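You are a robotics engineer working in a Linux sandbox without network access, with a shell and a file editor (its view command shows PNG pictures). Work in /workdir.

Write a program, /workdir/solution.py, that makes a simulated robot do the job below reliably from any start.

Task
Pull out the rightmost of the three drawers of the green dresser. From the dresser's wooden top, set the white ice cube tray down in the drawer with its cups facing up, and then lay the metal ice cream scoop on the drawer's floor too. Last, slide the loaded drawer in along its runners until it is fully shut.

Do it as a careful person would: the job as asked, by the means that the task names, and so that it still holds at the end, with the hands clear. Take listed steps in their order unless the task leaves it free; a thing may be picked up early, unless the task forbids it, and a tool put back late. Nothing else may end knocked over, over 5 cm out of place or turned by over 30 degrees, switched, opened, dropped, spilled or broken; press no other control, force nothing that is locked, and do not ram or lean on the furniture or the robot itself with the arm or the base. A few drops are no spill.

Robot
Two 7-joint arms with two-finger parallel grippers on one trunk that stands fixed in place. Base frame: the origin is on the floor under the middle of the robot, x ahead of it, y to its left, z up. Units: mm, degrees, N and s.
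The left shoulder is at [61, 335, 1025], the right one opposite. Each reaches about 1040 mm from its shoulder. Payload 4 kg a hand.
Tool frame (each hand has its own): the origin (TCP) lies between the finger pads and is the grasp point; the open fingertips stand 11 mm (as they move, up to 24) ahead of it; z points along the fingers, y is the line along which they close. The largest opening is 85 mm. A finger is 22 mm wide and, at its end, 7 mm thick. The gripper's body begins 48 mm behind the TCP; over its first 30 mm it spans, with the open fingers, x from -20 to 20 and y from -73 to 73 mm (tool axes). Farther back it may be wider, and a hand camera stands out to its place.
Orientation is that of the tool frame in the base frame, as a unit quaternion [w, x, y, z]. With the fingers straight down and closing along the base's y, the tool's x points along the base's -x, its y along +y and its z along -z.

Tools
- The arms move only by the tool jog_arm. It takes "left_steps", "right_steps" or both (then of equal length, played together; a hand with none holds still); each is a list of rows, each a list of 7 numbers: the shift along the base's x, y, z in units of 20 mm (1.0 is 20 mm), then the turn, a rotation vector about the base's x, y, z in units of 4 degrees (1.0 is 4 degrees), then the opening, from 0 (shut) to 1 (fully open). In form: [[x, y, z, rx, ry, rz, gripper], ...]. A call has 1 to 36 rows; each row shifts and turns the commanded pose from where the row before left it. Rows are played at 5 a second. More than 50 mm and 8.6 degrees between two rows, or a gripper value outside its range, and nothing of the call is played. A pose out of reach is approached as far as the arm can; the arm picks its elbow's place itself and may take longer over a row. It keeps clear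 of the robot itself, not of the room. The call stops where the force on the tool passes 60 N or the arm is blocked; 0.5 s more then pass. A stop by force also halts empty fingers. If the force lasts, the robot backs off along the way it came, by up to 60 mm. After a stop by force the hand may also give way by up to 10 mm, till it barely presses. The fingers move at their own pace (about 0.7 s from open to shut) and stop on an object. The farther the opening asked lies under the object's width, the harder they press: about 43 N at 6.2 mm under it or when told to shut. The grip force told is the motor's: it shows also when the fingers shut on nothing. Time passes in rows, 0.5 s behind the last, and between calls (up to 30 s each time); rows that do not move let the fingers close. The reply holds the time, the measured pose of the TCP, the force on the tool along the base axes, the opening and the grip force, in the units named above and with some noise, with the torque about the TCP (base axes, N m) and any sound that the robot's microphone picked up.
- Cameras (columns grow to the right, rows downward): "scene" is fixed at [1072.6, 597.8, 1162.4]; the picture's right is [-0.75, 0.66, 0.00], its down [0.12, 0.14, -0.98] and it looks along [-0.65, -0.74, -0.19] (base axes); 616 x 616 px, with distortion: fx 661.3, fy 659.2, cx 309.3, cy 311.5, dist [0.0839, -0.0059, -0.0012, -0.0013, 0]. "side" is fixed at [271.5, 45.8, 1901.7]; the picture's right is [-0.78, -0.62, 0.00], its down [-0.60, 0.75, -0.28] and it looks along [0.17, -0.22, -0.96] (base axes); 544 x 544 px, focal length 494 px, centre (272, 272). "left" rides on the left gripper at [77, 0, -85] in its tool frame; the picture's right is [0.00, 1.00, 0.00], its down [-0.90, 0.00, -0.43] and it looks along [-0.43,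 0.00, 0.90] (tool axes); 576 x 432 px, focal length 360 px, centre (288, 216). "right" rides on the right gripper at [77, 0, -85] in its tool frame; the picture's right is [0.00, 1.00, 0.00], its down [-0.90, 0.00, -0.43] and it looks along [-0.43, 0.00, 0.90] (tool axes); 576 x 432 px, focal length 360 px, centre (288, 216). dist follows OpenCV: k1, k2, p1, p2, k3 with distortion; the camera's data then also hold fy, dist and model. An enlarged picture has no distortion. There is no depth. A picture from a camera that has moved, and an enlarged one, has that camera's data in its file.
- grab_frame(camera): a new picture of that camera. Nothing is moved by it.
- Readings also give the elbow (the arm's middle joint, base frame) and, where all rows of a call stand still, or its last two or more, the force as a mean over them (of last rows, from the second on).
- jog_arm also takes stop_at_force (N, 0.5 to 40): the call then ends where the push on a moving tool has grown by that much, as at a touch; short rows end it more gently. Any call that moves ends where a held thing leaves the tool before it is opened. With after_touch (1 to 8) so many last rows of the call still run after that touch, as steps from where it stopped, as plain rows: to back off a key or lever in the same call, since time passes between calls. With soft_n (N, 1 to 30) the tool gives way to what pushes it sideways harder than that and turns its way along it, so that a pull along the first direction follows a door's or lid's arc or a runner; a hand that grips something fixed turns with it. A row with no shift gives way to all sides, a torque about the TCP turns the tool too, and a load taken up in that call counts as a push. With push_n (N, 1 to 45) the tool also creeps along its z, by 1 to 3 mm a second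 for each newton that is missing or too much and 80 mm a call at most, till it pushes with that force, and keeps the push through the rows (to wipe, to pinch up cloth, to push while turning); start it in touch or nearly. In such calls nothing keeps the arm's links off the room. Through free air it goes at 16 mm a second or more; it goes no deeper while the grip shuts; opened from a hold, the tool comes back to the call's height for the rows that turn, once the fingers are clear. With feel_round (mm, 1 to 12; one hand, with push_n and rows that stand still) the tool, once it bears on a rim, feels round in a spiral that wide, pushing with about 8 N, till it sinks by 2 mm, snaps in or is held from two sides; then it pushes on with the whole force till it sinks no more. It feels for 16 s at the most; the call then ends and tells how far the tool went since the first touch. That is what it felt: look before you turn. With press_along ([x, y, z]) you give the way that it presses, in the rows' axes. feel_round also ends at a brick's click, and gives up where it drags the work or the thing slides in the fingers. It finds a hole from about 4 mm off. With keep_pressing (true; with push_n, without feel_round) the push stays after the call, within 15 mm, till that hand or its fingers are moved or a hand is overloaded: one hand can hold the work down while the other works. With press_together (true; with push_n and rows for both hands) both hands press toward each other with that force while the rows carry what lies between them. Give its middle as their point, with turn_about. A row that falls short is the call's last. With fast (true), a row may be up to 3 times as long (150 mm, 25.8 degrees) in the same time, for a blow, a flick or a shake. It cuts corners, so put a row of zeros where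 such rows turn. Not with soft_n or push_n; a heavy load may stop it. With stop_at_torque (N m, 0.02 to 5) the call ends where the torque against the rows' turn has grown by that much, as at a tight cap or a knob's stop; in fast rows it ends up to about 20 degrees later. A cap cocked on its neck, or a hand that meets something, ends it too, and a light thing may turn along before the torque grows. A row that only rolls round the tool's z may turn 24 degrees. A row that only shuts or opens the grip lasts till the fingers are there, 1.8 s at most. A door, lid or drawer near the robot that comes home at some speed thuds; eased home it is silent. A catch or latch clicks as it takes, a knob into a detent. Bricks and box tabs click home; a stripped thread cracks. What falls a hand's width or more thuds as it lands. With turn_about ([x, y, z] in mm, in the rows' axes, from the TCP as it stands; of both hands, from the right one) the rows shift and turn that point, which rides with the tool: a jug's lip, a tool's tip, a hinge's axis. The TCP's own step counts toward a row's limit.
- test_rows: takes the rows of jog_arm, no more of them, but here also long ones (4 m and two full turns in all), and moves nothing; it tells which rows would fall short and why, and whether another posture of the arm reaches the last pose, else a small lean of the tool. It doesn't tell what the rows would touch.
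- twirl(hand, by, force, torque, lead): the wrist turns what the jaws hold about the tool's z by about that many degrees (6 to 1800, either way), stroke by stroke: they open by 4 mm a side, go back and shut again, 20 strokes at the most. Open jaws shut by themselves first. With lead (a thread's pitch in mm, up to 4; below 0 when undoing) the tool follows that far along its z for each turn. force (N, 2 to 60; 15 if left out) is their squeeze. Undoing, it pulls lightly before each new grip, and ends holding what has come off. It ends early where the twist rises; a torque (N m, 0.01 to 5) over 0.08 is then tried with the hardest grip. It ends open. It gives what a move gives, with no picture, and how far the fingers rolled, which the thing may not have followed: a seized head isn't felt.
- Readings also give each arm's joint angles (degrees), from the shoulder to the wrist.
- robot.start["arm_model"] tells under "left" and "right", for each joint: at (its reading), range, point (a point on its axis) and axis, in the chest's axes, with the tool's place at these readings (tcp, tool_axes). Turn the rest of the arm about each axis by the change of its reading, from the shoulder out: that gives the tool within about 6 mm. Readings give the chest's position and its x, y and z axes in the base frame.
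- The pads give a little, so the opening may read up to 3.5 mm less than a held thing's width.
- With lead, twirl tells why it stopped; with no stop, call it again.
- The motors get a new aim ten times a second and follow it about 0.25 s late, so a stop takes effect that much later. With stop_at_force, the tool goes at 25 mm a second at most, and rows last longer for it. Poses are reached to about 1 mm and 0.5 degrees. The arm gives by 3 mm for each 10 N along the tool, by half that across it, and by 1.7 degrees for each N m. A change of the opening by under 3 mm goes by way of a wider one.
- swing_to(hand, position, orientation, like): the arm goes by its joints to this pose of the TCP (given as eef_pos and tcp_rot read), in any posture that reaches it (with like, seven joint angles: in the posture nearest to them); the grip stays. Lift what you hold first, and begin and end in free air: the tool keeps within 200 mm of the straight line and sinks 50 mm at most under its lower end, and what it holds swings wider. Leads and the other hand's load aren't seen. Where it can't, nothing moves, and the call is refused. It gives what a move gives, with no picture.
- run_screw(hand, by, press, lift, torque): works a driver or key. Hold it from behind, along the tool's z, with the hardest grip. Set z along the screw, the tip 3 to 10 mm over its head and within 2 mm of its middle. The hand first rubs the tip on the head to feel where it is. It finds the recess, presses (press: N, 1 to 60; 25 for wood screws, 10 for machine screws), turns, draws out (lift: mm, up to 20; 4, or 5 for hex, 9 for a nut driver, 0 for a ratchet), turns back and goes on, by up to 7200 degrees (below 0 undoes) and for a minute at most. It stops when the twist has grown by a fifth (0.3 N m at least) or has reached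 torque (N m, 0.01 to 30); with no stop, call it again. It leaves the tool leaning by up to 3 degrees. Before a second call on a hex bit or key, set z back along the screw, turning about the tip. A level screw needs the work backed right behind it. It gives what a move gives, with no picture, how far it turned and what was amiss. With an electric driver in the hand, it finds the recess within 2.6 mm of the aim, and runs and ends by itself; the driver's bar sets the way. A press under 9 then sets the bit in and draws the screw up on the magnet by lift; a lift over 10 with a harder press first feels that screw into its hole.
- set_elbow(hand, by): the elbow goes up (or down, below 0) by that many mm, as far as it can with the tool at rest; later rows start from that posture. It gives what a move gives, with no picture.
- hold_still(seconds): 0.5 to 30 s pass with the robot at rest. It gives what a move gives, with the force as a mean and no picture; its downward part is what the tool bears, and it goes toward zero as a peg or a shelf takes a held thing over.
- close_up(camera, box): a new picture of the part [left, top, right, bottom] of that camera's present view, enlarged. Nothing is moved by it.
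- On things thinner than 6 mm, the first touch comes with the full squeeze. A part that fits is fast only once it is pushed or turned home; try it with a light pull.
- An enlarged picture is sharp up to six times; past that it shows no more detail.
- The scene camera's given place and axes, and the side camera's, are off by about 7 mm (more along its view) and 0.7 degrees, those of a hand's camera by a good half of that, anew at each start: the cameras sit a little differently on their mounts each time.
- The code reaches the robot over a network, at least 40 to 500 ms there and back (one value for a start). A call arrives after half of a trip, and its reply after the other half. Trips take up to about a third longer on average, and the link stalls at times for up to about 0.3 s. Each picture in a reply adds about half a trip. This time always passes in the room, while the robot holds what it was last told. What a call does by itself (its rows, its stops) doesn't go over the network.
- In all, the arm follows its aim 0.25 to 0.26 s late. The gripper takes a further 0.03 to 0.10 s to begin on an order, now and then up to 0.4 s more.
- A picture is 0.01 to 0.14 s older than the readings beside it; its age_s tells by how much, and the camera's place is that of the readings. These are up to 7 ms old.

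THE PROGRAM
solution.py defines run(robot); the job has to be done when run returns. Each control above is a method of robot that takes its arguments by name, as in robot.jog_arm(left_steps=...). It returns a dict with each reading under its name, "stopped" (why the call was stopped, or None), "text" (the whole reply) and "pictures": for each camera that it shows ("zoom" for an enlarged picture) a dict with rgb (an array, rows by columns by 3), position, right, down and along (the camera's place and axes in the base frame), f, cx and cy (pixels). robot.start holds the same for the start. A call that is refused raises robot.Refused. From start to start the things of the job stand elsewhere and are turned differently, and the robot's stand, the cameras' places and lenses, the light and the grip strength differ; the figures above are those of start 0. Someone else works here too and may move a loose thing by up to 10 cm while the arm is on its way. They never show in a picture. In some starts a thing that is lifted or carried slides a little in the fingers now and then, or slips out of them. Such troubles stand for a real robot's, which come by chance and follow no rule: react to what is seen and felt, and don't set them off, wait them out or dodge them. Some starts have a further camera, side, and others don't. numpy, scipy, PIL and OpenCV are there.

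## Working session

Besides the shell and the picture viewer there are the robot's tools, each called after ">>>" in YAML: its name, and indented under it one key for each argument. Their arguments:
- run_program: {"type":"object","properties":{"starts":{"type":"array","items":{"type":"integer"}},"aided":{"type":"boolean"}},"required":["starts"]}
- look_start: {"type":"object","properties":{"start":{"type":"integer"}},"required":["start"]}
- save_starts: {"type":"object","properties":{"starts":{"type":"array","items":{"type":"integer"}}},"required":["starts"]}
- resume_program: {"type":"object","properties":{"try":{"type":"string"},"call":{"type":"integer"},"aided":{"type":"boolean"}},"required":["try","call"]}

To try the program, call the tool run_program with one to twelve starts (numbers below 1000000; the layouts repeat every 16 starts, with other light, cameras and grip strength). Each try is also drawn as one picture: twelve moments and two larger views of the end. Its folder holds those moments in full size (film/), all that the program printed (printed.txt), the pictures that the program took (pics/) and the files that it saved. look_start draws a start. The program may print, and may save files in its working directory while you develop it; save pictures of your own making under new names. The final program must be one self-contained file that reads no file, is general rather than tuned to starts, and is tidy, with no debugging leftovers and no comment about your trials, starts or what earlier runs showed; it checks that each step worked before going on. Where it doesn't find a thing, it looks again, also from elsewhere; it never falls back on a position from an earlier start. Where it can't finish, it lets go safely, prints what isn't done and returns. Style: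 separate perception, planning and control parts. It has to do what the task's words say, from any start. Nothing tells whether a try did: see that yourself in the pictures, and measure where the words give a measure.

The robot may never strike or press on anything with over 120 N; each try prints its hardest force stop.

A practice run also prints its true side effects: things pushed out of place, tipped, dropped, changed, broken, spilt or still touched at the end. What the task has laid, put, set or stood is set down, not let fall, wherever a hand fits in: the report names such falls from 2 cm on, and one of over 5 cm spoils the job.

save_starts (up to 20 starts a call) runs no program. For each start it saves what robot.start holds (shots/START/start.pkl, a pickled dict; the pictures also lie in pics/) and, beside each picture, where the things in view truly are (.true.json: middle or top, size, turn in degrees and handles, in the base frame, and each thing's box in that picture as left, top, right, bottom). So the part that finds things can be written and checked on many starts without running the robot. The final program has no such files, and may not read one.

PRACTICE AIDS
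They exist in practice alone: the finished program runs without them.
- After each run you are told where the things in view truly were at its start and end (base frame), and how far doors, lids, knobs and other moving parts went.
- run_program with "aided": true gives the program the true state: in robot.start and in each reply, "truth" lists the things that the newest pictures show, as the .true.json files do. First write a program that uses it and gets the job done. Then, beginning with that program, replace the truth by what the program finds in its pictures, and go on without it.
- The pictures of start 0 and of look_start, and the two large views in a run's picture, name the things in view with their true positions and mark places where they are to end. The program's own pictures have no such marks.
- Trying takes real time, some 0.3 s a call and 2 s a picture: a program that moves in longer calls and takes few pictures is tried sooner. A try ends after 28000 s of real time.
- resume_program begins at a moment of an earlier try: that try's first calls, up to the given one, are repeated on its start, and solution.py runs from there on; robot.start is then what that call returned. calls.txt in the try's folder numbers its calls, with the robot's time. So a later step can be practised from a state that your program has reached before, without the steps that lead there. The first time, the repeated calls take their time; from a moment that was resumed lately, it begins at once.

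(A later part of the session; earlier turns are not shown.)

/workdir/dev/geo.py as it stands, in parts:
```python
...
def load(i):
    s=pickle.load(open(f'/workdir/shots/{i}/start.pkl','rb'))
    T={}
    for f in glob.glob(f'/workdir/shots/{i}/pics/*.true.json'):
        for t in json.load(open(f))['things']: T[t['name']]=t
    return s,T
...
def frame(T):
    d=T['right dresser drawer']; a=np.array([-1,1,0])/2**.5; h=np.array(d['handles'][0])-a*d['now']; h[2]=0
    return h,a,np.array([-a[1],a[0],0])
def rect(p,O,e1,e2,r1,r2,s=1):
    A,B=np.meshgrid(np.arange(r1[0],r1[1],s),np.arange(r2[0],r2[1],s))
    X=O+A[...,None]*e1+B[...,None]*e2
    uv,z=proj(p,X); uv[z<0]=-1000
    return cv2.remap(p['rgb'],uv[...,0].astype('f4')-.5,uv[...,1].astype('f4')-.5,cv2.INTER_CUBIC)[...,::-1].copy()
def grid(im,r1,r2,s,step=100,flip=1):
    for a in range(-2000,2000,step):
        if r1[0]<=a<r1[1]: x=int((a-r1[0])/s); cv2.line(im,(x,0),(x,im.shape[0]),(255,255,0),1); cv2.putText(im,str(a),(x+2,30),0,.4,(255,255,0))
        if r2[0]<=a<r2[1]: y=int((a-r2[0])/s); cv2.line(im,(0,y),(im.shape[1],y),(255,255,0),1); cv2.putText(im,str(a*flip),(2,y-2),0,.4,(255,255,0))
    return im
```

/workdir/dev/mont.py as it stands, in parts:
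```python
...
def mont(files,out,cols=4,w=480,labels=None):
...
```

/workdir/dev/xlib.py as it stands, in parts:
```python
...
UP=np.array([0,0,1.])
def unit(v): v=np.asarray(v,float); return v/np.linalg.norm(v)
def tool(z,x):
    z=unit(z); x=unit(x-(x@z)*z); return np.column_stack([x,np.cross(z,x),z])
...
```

```bash
cd /workdir; ls runs/002_start0 runs/002_start0/*/ | head -120 | tr '\n' ' '; grep -v '^left_\|^right_\|^r$' runs/002_start0/printed.txt | cut -c1-260 | head -60; cat runs/002_start0/calls.txt | cut -c1-200 | head -8
```

```text
runs/002_start0: calls.txt film film.png pics printed.txt solution.py  runs/002_start0/film/: 00_0s.png 01_7s.png 02_10s.png 03_16s.png 04_22s.png 05_26s.png 06_26s.png 07_31s.png 08_33s.png 09_39s.png 10_44s.png 11_47s.png  runs/002_start0/pics/: 000_left.json 000_left.png 000_right.json 000_right.png 000_scene.json 000_scene.png 000_side.json 000_side.png 006_right.json 006_right.png 008_right.json 008_right.png 009_scene.json 009_scene.png 011_right.json 011_right.png 013_right.json 013_right.png 015_zoom.json 015_zoom.png 024_scene.json 024_scene.png 025_side.json 025_side.png 031_right.json 031_right.png 032_scene.json 032_scene.png 033_side.json 033_side.png 035_right.json 035_right.png 038_right.json 038_right.png 040_right.json 040_right.png 044_right.json 044_right.png 046_right.json 046_right.png go t 3.4 pos [378.4, 420.4, 1200.2] F [0.2, 0.1, -1.3] M [0.01, 0.01, 0.01] w 85.1 gf 0.1 q [-77.5, 17.7, -86.9, 73.5, 18.1, 104.6, 175.5] elb [73.2, 450.2, 1428.6] stop None []
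time_s: 3.4
left joints allow a turn about the tool's z of: [20.0, -360.0]
chest position: [0.0, -0.2, 1024.8]
chest axes: [[1.0, 0.0001, 0.0], [-0.0001, 1.0, 0.0001], [0.0, -0.0001, 1.0]]
{'stopped': None, 'text': 'right hand would fall short: row 7, 8, 9 (row 7: joint 6, 7 at its end (1 is at the shoulder); short by 3.0 mm and 1.0 degrees; another posture of the arm reaches the last pose)', 'right hand would fall short': 'row 7, 8, 9 (row 7: j
go t 6.4 pos [413.4, -133.3, 1089.9] F [0.6, 0.3, -0.3] M [0.02, 0.01, -0.01] w 85.5 gf 0.1 q [-104.4, -78.0, -31.5, 93.3, -62.8, 117.4, -175.2] elb [155.3, 71.0, 1109.3] stop None []
   ERR 72.77490116774887 time_s: 6.4
rig
go t 7.5 pos [418.3, -133.7, 1075.6] F [-0.3, -1.0, -0.2] M [0.02, 0.01, -0.02] w 85.5 gf 0.1 q [-105.2, -80.3, -31.2, 95.1, -64.5, 117.4, -175.3] elb [164.5, 72.3, 1093.2] stop None []
   ERR 208.78047612687945 time_s: 7.5

taken dict_keys(['stopped', 'text', 'taken', 'truth', 'pictures'])
go t 9.4 pos [431.1, -137.2, 1041.0] F [0.8, 0.2, 0.8] M [-0.03, -0.04, 0.01] w 85.5 gf 0.1 q [-107.2, -85.7, -31.1, 98.9, -68.3, 117.4, -175.3] elb [177.3, 72.3, 1055.7] stop None []
   ERR 249.88807727592405 time_s: 9.4

go t 12.8 pos [440.9, -142.1, 1014.2] F [0.5, 0.8, -0.7] M [-0.02, -0.03, 0.02] w 85.5 gf 0.1 q [-108.8, -89.7, -31.0, 101.8, -71.6, 117.5, -175.4] elb [191.7, 68.6, 1022.1] stop None []
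   ERR 268.51547752240305 time_s: 12.8
grip t 15.3 pos [440.8, -142.0, 1014.4] F [-0.3, 0.0, 0.2] M [0.02, -0.02, -0.01] w 0.0 gf 34.3 q [-108.8, -89.7, -31.0, 101.8, -71.6, 117.5, -175.4] elb [191.7, 68.6, 1022.1] stop None []
pull t 17.8 pos [436.2, -138.9, 1014.3] F [0.2, 0.2, -0.5] M [0.01, 0.02, 0.01] w 0.0 gf 34.3 q [-108.2, -89.8, -30.7, 102.0, -71.1, 117.7, -175.5] elb [183.2, 68.3, 1023.1] stop None []
   ERR 32.572705009710674 time_s: 17.8
pull t 19.1 pos [433.4, -138.0, 1014.2] F [1.0, -0.7, -0.1] M [0.04, 0.0, -0.01] w 0.0 gf 35.2 q [-107.8, -89.8, -30.6, 102.2, -70.8, 117.8, -175.6] elb [182.5, 70.2, 1021.9] stop None []
   ERR 35.40934302031515 time_s: 19.1
ri
pull t 20.3 pos [431.4, -137.3, 1014.2] F [1.0, 0.5, 0.2] M [-0.02, 0.0, 0.0] w 0.0 gf 34.9 q [-107.6, -89.9, -30.5, 102.4, -70.5, 117.9, -175.5] elb [180.4, 73.5, 1024.4] stop None []
   ERR 36.10251637352333 time_s: 20.3
pull t 21.6 pos [428.3, -137.0, 1013.9] F [-0.1, -0.5, 1.0] M [0.02, -0.03, 0.0] w 0.0 gf 34.7 q [-107.2, -89.9, -30.3, 102.7, -70.2, 117.9, -175.4] elb [178.7, 74.5, 1022.1] stop None []
   ERR 35.65211926017016 time_s: 21.6
pull t 22.9 pos [425.9, -136.3, 1014.2] F [0.0, -0.7, -0.5] M [-0.03, 0.01, -0.04] w 0.0 gf 35.1 q [-106.9, -90.0, -30.2, 102.9, -69.9, 118.0, -175.3] elb [177.1, 73.0, 1023.0] stop None []
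   ERR 35.82939634367913 time_s: 22.9
pull t 24.2 pos [423.0, -134.9, 1013.9] F [-0.3, -0.4, -0.3] M [0.01, -0.01, -0.01] w 0.0 gf 34.4 q [-106.6, -90.0, -30.0, 103.0, -69.6, 118.1, -175.4] elb [174.0, 74.3, 1022.2] stop None []
   ERR 34.976813804408145 time_s: 24.2
pull t 25.5 pos [420.8, -134.6, 1014.1] F [-0.5, -0.3, 0.0] M [-0.01, -0.01, 0.01] w 0.0 gf 34.3 q [-106.3, -90.0, -29.9, 103.2, -69.3, 118.2, -175.3] elb [174.4, 73.8, 1020.6] stop None []
   ERR 36.2576848623096 time_s: 25.5

grip t 28.7 pos [420.7, -134.5, 1014.9] F [0.8, -1.0, 0.1] M [0.01, 0.01, -0.02] w 84.6 gf 0.0 q [-106.2, -89.8, -30.0, 103.3, -69.3, 118.0, -174.8] elb [172.0, 77.5, 1023.2] stop None []
go t 29.8 pos [420.7, -134.5, 1014.8] F [0.2, 0.0, -0.5] M [-0.02, 0.02, 0.05] w 84.6 gf 0.0 q [-106.2, -89.8, -30.0, 103.3, -69.3, 118.0, -174.8] elb [172.0, 77.5, 1023.2] stop None []
   ERR 50.081948049600584 time_s: 29.8

go t 31.2 pos [420.7, -136.3, 1073.8] F [-0.1, -0.6, -0.6] M [0.0, -0.03, 0.02] w 84.6 gf 0.0 q [-105.8, -81.8, -29.6, 96.1, -65.3, 117.5, -175.4] elb [166.8, 75.0, 1082.3] stop None []
   ERR 191.0084814870795 time_s: 31.2

go t 32.4 pos [421.1, -136.2, 1074.0] F [0.5, 0.3, -0.2] M [-0.02, -0.01, 0.01] w 84.6 gf 0.0 q [-105.9, -81.5, -29.8, 95.9, -65.3, 117.7, -175.4] elb [169.0, 70.5, 1084.1] stop None []
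   ERR 64.32537667104825 time_s: 32.4

go t 35.3 pos [422.5, -137.9, 1074.4] F [-0.2, 0.5, 0.3] M [0.02, 0.01, 0.0] w 84.6 gf 0.0 q [-106.3, -81.1, -30.2, 95.7, -65.4, 117.7, -175.3] elb [171.3, 70.0, 1086.1] stop None []
   ERR 83.55353998641185 time_s: 35.3
go t 38.5 pos [522.2, -383.0, 1086.4] F [0.1, -0.5, -0.1] M [0.02, 0.01, 0.02] w 84.6 gf 0.1 q [-149.7, -51.4, -76.4, 71.1, -55.1, 112.4, -172.3] elb [339.4, -155.1, 1280.7] stop None []
go t 40.5 pos [544.7, -403.0, 995.8] F [-0.3, -0.3, 0.3] M [0.0, 0.01, -0.01] w 84.6 gf 0.0 q [-151.6, -58.9, -80.6, 79.1, -60.3, 103.6, -168.0] elb [376.1, -150.2, 1237.7] stop None []
go t 42.6 pos [522.9, -383.2, 1085.8] F [0.2, 0.4, 0.9] M [0.03, 0.01, 0.02] w 84.6 gf 0.0 q [-149.4, -51.6, -75.9, 71.5, -55.2, 112.0, -172.2] elb [343.9, -152.5, 1279.9] stop None []
go t 44.1 pos [546.0, -351.5, 1084.5] F [0.1, -0.5, -0.4] M [-0.01, -0.04, -0.01] w 84.6 gf 0.1 q [-149.2, -56.3, -71.1, 67.3, -62.7, 117.4, -175.5] elb [358.1, -141.2, 1253.4] stop None []
   ERR 225.92051240621709 time_s: 44.1
go t 45.9 pos [548.0, -349.1, 1082.4] F [-0.6, 0.3, 0.2] M [-0.04, 0.0, 0.01] w 84.6 gf 0.0 q [-149.1, -56.5, -71.2, 67.2, -63.0, 117.3, -175.9] elb [359.7, -142.0, 1251.1] stop None []
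   ERR 237.5127120812598 time_s: 45.9
1 3.4 s jog_arm
2 3.8 s test_rows
3 6.4 s jog_arm
4 7.5 s jog_arm
5 7.9 s grab_frame
6 9.4 s jog_arm
7 9.8 s grab_frame
8 10.4 s grab_frame
```

View /workdir/runs/002_start0/film.png

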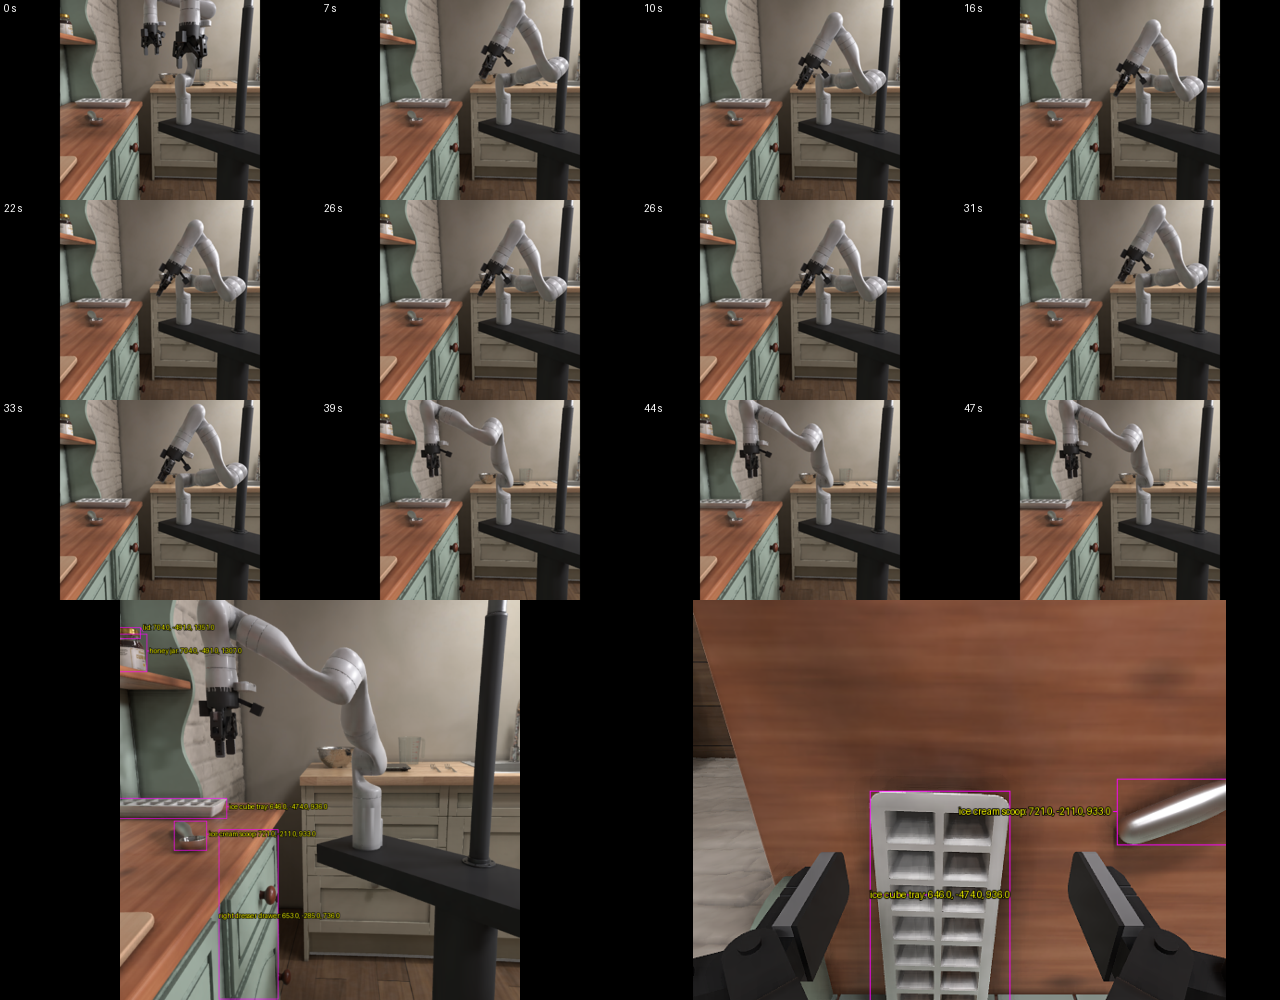

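```bash
cd /workdir; cat > dev/kin0.py <<'E'
import numpy as np
from scipy.spatial.transform import Rotation as Rot
def skew(a): return np.array([[0,-a[2],a[1]],[a[2],0,-a[0]],[-a[1],a[0],0]])
class Kin:
    def __init__(s,start,h):
        m=start['arm_model'][h]; o=np.array(start['chest position']); C=np.array(start['chest axes']).T
        s.at=np.array(m['at']); s.lo,s.hi=np.array(m['range']).T
        s.pt=np.array(m['point'])@C.T+o; s.ax=np.array(m['axis'])@C.T; s.ax/=np.linalg.norm(s.ax,axis=1)[:,None]
        s.tcp=C@np.array(m['tcp'])+o; s.R0=Rot.from_matrix(C@np.array(m['tool_axes']).T).as_matrix()
        s.K=[skew(a) for a in s.ax]
    def fk(s,q):
        q=np.atleast_2d(q); n=len(q); R=np.tile(np.eye(3),(n,1,1)); t=np.zeros((n,3)); P=[];A=[]
        d=np.radians(q-s.at)
        for j in range(7):
            p=R@s.pt[j]+t; P.append(p); A.append(R@s.ax[j])
            R=R@(np.eye(3)+np.sin(d[:,j])[:,None,None]*s.K[j]+(1-np.cos(d[:,j]))[:,None,None]*(s.K[j]@s.K[j]))
            t=p-R@s.pt[j]
        return R@s.tcp+t,R@s.R0,np.stack(P,1),np.stack(A,1)
    def ik(s,q,p,R,it=8,clip=True,w=None):
        q=np.array(np.atleast_2d(q),float)
        for _ in range(it):
            x,Q,P,A=s.fk(q)
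            e=np.hstack([(p-x)/300,Rot.from_matrix(R@Q.transpose(0,2,1)).as_rotvec()])
            J=np.concatenate([np.cross(A,x[:,None]-P)/300,A],2).transpose(0,2,1)
            W=np.ones(7) if w is None else w
            JW=J*W
            dq=(JW.transpose(0,2,1)@np.linalg.solve(JW@J.transpose(0,2,1)+1e-3*np.eye(6),e[...,None]))[...,0]
            dq*=np.minimum(1,.5/np.abs(dq).max(1).clip(1e-9))[:,None]
            q+=np.degrees(dq)
            if clip: q=q.clip(s.lo,s.hi)
        x,Q,P,A=s.fk(q)
        return q,np.linalg.norm(p-x,axis=1)+300*Rot.from_matrix(R@Q.transpose(0,2,1)).magnitude()
E
cat > dev/t2.py <<'E'
import sys; sys.path.insert(0,'dev')
from geo import *; from kin0 import *; from xlib import *
np.set_printoptions(precision=1,suppress=True,linewidth=200)
s,T=load(0)
for h in ('left','right'):
    k=Kin(s,h); x,R,P,A=k.fk(np.zeros(7)); print(h,x,'\n',R[0].round(2),'\n',P[0],'\n',A[0].round(2).tolist())
def track(k,q,p1,R1,n=30):
    x,R,_,_=k.fk(q); x=x[0];R=R[0]; rv=Rot.from_matrix(R1@R.T).as_rotvec()
    for t in np.linspace(0,1,n+1)[1:]:
        q,e=k.ik(q,x+(p1-x)*t,Rot.from_rotvec(rv*t).as_matrix()@R,3,clip=False)
    return q,e
k=Kin(s,'left'); print(track(k,k.at,np.array([378.4, 420.4, 1200.2]),k.R0), [-77.5, 17.7, -86.9, 73.5, 18.1, 104.6, 175.5])
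k=Kin(s,'right'); a=unit([-1,1,0]); Rd=tool(-UP,a)
print(track(k,[-149.7, -51.4, -76.4, 71.1, -55.1, 112.4, -172.3],np.array([544.7, -403.0, 995.8]),Rd),[-151.6, -58.9, -80.6, 79.1, -60.3, 103.6, -168.0])
print(track(k,[-106.3, -81.1, -30.2, 95.7, -65.4, 117.7, -175.3],np.array([522.2, -383.0, 1086.4]),Rd),[-149.7, -51.4, -76.4, 71.1, -55.1, 112.4, -172.3])
print(k.fk([-149.7, -51.4, -76.4, 71.1, -55.1, 112.4, -172.3])[0])
for i in range(16):
    s,T=load(i); print(s['left_joint angles'],s['right_joint angles'])
E
python3 dev/t2.py; grep -A22 '^time_s: 3.4' runs/002_start0/printed.txt | head -30; grep "would fall" runs/002_start0/printed.txt; cat runs/002_start0/pics/046_right.json
```

```text
left [[  60.   328.5 2069.4]] 
 [[-1.  0. -0.]
 [-0. -1. -0.]
 [-0. -0.  1.]] 
 [[  59.9  329.9  896.4]
 [  60.   335.3 1024.8]
 [  60.   341.6 1235.1]
 [  59.9  335.3 1445.5]
 [  59.9  328.9 1654. ]
 [  59.9  328.7 1759.9]
 [  59.9  328.5 1927.3]] 
 [[0.0, 0.0, -1.0], [-0.0, 1.0, 0.0], [0.0, 0.0, 1.0], [-0.0, 1.0, 0.0], [0.0, -0.0, 1.0], [-0.0, 1.0, 0.0], [-0.0, -0.0, 1.0]]
right [[  60.2 -328.8 2069.4]] 
 [[-1.  0.  0.]
 [-0. -1.  0.]
 [ 0.  0.  1.]] 
 [[  60.1 -330.1  896.4]
 [  60.1 -335.5 1024.8]
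 [  60.  -341.9 1235.2]
 [  60.1 -335.5 1445.6]
 [  60.2 -329.1 1654.1]
 [  60.1 -329.  1759.9]
 [  60.2 -328.8 1927.3]] 
 [[0.0, 0.0, 1.0], [-0.0, 1.0, 0.0], [0.0, -0.0, -1.0], [-0.0, 1.0, 0.0], [-0.0, -0.0, -1.0], [-0.0, 1.0, -0.0], [-0.0, -0.0, -1.0]]
(array([[-33.4,   3.9, -19. ,  74.4,   1.3, 101.9, 194.6]]), array([0.])) [-77.5, 17.7, -86.9, 73.5, 18.1, 104.6, 175.5]
(array([[-151.6,  -58.8,  -80.7,   79.2,  -60.2,  103.5, -168.1]]), array([0.])) [-151.6, -58.9, -80.6, 79.1, -60.3, 103.6, -168.0]
(array([[-153.3,  -60.8,  -60.9,   71.5,  -66.7,  123.9, -165.3]]), array([0.])) [-149.7, -51.4, -76.4, 71.1, -55.1, 112.4, -172.3]
[[ 522.5 -382.4 1086.3]]
[15.9, 26.8, -34.3, 59.8, 14.8, 97.3, 134.7] [-92.6, -20.5, -57.5, 84.4, -17.9, 106.2, -148.3]
[32.5, 4.3, -0.3, 78.4, 0.0, 97.2, 147.2] [31.8, 3.4, 0.0, 76.8, 0.0, 99.8, 148.2]
[22.3, 34.8, -14.9, 47.7, 8.5, 98.3, 146.6] [-30.4, 15.1, -64.9, 79.4, 13.7, 94.0, 147.3]
[31.9, 2.0, 1.2, 79.7, 0.0, 98.3, 149.3] [2.9, 16.3, -32.0, 71.4, 8.6, 94.6, 146.8]
[33.1, 11.1, -6.5, 68.8, 1.3, 100.2, 140.7] [121.0, -29.1, 69.7, 86.6, 27.9, 102.7, 132.7]
[42.0, 10.9, 5.5, 66.4, -1.0, 102.7, 143.2] [42.0, -4.2, 14.9, 81.8, 1.1, 102.3, 153.1]
[35.1, 9.8, -2.9, 75.4, 0.5, 94.9, 142.0] [128.5, -29.0, 77.1, 88.1, 28.5, 97.9, 131.1]
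[40.0, 13.9, -0.8, 66.1, 0.2, 100.0, 139.2] [110.2, -22.0, 68.1, 77.5, 21.6, 109.7, 144.0]
[33.9, 9.4, -3.5, 69.4, 0.6, 101.2, 142.8] [130.8, -20.7, 87.2, 77.7, 21.2, 102.4, 141.0]
[24.0, 26.5, -21.8, 55.8, 9.7, 99.2, 137.8] [89.8, -10.4, 51.6, 76.4, 8.6, 109.8, 144.2]
[30.9, 13.3, -12.5, 75.3, 2.9, 91.7, 137.0] [-44.6, 14.9, -78.0, 77.5, 14.8, 99.0, 149.3]
[33.4, 10.0, -5.4, 77.6, 0.9, 92.4, 141.3] [120.0, -17.3, 83.9, 81.7, 17.5, 99.7, 146.7]
[32.1, 10.0, -6.7, 71.2, 1.2, 98.8, 141.5] [123.3, -19.6, 84.6, 85.5, 19.6, 96.0, 143.1]
[11.9, 21.2, -28.6, 71.5, 10.0, 89.7, 141.1] [-50.4, 17.7, -86.6, 81.4, 17.8, 97.1, 146.2]
[23.1, 28.6, -27.4, 54.1, -167.1, -99.7, -45.4] [118.6, -26.1, 72.9, 88.8, 25.2, 98.5, 136.5]
[34.6, 11.9, -5.9, 70.8, 1.2, 97.4, 139.8] [126.4, -29.0, 75.7, 88.9, 28.3, 97.8, 131.6]
time_s: 3.4
left_eef_pos: [378.4, 420.4, 1200.2]
left_tcp_rot: [0.002, 0.0, 1.0, -0.002]
left_wrist_force: [0.2, 0.1, -1.3]
left_moment: [0.01, 0.01, 0.01]
left_gripper_width: 85.1
left_grasp_force: 0.1
left_joint angles: [-77.5, 17.7, -86.9, 73.5, 18.1, 104.6, 175.5]
left_elbow: [73.2, 450.2, 1428.6]
right_eef_pos: [319.5, -331.0, 1193.1]
right_tcp_rot: [0.0, 0.0, 1.0, 0.001]
right_wrist_force: [0.3, -0.1, -0.3]
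right_moment: [0.06, 0.0, 0.04]
right_gripper_width: 85.5
right_grasp_force: 0.1
right_joint angles: [-92.7, -20.4, -57.6, 84.4, -17.9, 106.2, -148.3]
right_elbow: [57.0, -178.5, 1415.3]
left joints allow a turn about the tool's z of: [20.0, -360.0]
chest position: [0.0, -0.2, 1024.8]
chest axes: [[1.0, 0.0001, 0.0], [-0.0001, 1.0, 0.0001], [0.0, -0.0001, 1.0]]
{'stopped': None, 'text': 'right hand would fall short: row 7, 8, 9 (row 7: joint 6, 7 at its end (1 is at the shoulder); short by 3.0 mm and 1.0 degrees; another posture of the arm reaches the last pose)', 'right hand would fall short': 'row 7, 8, 9 (row 7: joint 6, 7 at its end (1 is at the shoulder); short by 3.0 mm and 1.0 degrees; another posture of the arm reaches the last pose)', 'truth': [{'name': 'right dresser drawer', 'centre': [653.0, -285.0, 736.0], 'handles': [[547.0, -179.0, 760.0]], 'moves': 'slides', 'axis': [-0.71, 0.71, 0.0], 'now': 0.0, 'shut_open': [0.0, 280.0]}, {'name': 'ice cube tray', 'centre': [565.0, -425.0, 936.0], 'size': [270.0, 105.0, 32.0], 'yaw': 133.0, 'tilt': 0, 'foot_top_z': [920.0, 952.0]}, {'name': 'ice cream scoop', 'centre': [721.0, -211.0, 933.0], 'size': [190.0, 48.0, 26.0], 'yaw': 75.0, 'tilt': 0, 'foot_top_z': [920.0, 946.0], 'handles': [[709.0, -252.0, 933.0]]}, {'name': 'honey jar', 'centre': [704.0, -491.0, 1307.0], 'size': [70.0, 70.0, 96.0], 'yaw': -135.0, 'tilt': 0, 'foot_top_z': [1259.0, 1355.0]}, {'name': 'lid', 'centre': [704.0, -491.0, 1351.0], 'size': [60.0, 59.0, 14.0], 'yaw': -135.0, 'tilt': 0, 'foot_top_z': [1344.0, 1358.0]}], 'pictures': {}}
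go t 6.4 pos [413.4, -133.3, 1089.9] F [0.6, 0.3, -0.3] M [0.02, 0.01, -0.01] w 85.5 gf 0.1 q [-104.4, -78.0, -31.5, 93.3, -62.8, 117.4, -175.2] elb [155.3, 71.0, 1109.3] stop None []
   ERR 72.77490116774887 time_s: 6.4
{'stopped': None, 'text': 'right hand would fall short: row 7, 8, 9 (row 7: joint 6, 7 at its end (1 is at the shoulder); short by 3.0 mm and 1.0 degrees; another posture of the arm reaches the last pose)', 'right hand would fall short': 'row 7, 8, 9 (row 7: joint 6, 7 at its end (1 is at the shoulder); short by 3.0 mm and 1.0 degrees; another posture of the arm reaches the last pose)', 'truth': [{'name': 'right dresser drawer', 'centre': [653.0, -285.0, 736.0], 'handles': [[547.0, -179.0, 760.0]], 'moves': 'slides', 'axis': [-0.71, 0.71, 0.0], 'now': 0.0, 'shut_open': [0.0, 280.0]}, {'name': 'ice cube tray', 'centre': [565.0, -425.0, 936.0], 'size': [270.0, 105.0, 32.0], 'yaw': 133.0, 'tilt': 0, 'foot_top_z': [920.0, 952.0]}, {'name': 'ice cream scoop', 'centre': [721.0, -211.0, 933.0], 'size': [190.0, 48.0, 26.0], 'yaw': 75.0, 'tilt': 0, 'foot_top_z': [920.0, 946.0], 'handles': [[709.0, -252.0, 933.0]]}, {'name': 'honey jar', 'centre': [704.0, -491.0, 1307.0], 'size': [70.0, 70.0, 96.0], 'yaw': -135.0, 'tilt': 0, 'foot_top_z': [1259.0, 1355.0]}, {'name': 'lid', 'centre': [704.0, -491.0, 1351.0], 'size': [60.0, 59.0, 14.0], 'yaw': -135.0, 'tilt': 0, 'foot_top_z': [1344.0, 1358.0]}], 'pictures': {}}
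{"position": [493.9, -295.6, 1165.8], "right": [0.7007, 0.7134, 0.0034], "down": [0.642, -0.6326, 0.433], "along": [0.3111, -0.3012, -0.9014], "f": 359.6, "cx": 288.0, "cy": 216.0, "age_s": 0.052}
```

```bash
cd /workdir; cat >> dev/geo.py <<'E'
def loadpic(path):
    p=json.load(open(path[:-4]+'.json')); p['rgb']=cv2.imread(path)[...,::-1].copy()
    for k in ('position','right','down','along'): p[k]=np.array(p[k])
    return p
E
cat > dev/t3.py <<'E'
import sys; sys.path.insert(0,'dev')
from geo import *; from mont import mont
ims=[]
y=np.radians(133); e1=np.array([np.cos(y),np.sin(y),0]); e2=np.array([e1[1],-e1[0],0])
for f in ('038','044'):
    p=loadpic(f'runs/002_start0/pics/{f}_right.png')
    r1=(-160,160); r2=(-70,70)
    ims.append(grid(rect(p,np.array([646,-474,952.]),e1,e2,r1,r2,.25),r1,r2,.25,step=50))
s,T=load(5); t=T['ice cube tray']; y=np.radians(t['yaw']); e1=np.array([np.cos(y),np.sin(y),0]); e2=np.array([e1[1],-e1[0],0])
ims.append(grid(rect(s['pictures']['side'],np.array(t['centre'])+[0,0,16],e1,e2,r1,r2,.25),r1,r2,.25,step=50))
mont(ims,'dev/o.png',1,1100)
E
python3 dev/t3.py
```

```text
(no output)
```

View /workdir/dev/o.png

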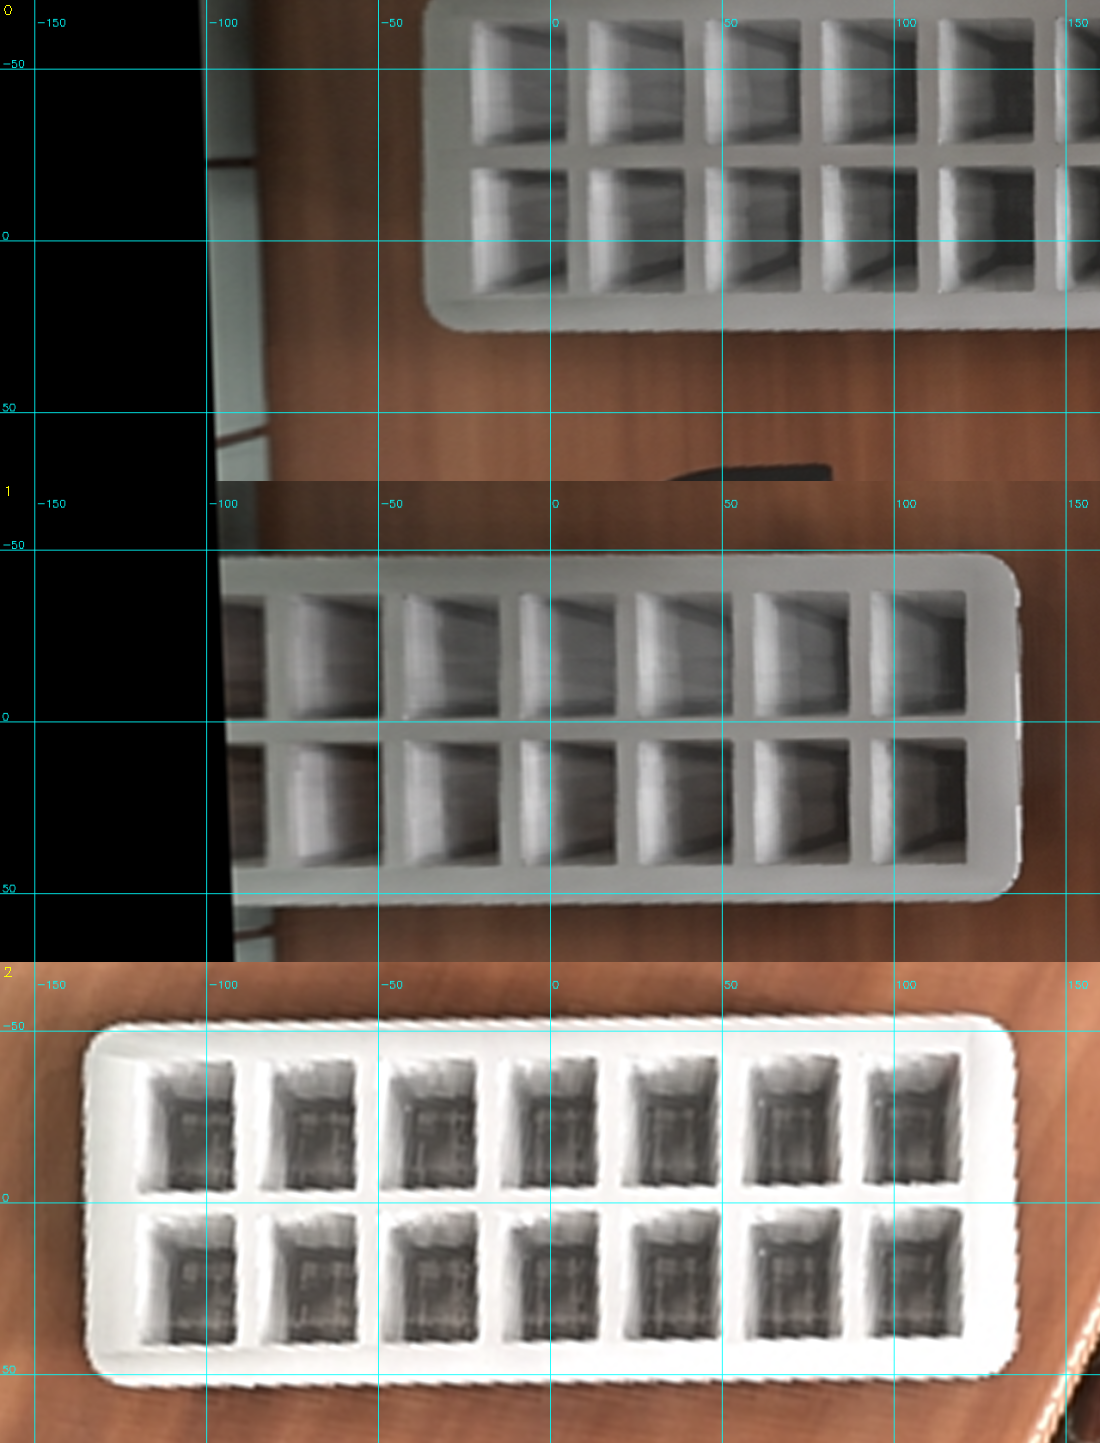

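```bash
cd /workdir; cat > dev/t4.py <<'E'
import sys; sys.path.insert(0,'dev')
from geo import *; from mont import mont
X,Y,Z=np.eye(3)
ims=[]
s,T=load(4); r1=(-500,500); r2=(-300,400)
ims.append(grid(rect(s['pictures']['side'],Z*740,Y,X,r1,r2,1.5),r1,r2,1.5))
s,T=load(5); h,a,u=frame(T); r1=(-600,400); r2=(-1600,-900)
ims.append(grid(rect(s['pictures']['scene'],h+u*265,a,-Z,r1,r2,1.5),r1,r2,1.5,flip=-1))
s,T=load(4); r1=(-500,500); r2=(-1700,-1000); p=s['pictures']['scene']; e=-X
ims.append(grid(rect(p,Z*0,-X,-Z,r1,r2,1.5),r1,r2,1.5,flip=-1))
s,T=load(11); print(s['pictures']['scene']['position'])
r1=(-250,250); r2=(-380,30)
ims.append(grid(rect(s['pictures']['scene'],np.array(s['left_eef_pos']),-X,-Z,r1,r2,.75),r1,r2,.75,step=50,flip=-1))
mont(ims,'dev/o.png',2,667)
E
python3 dev/t4.py
```

```text
[ 492.9  895.1 1115. ]
```

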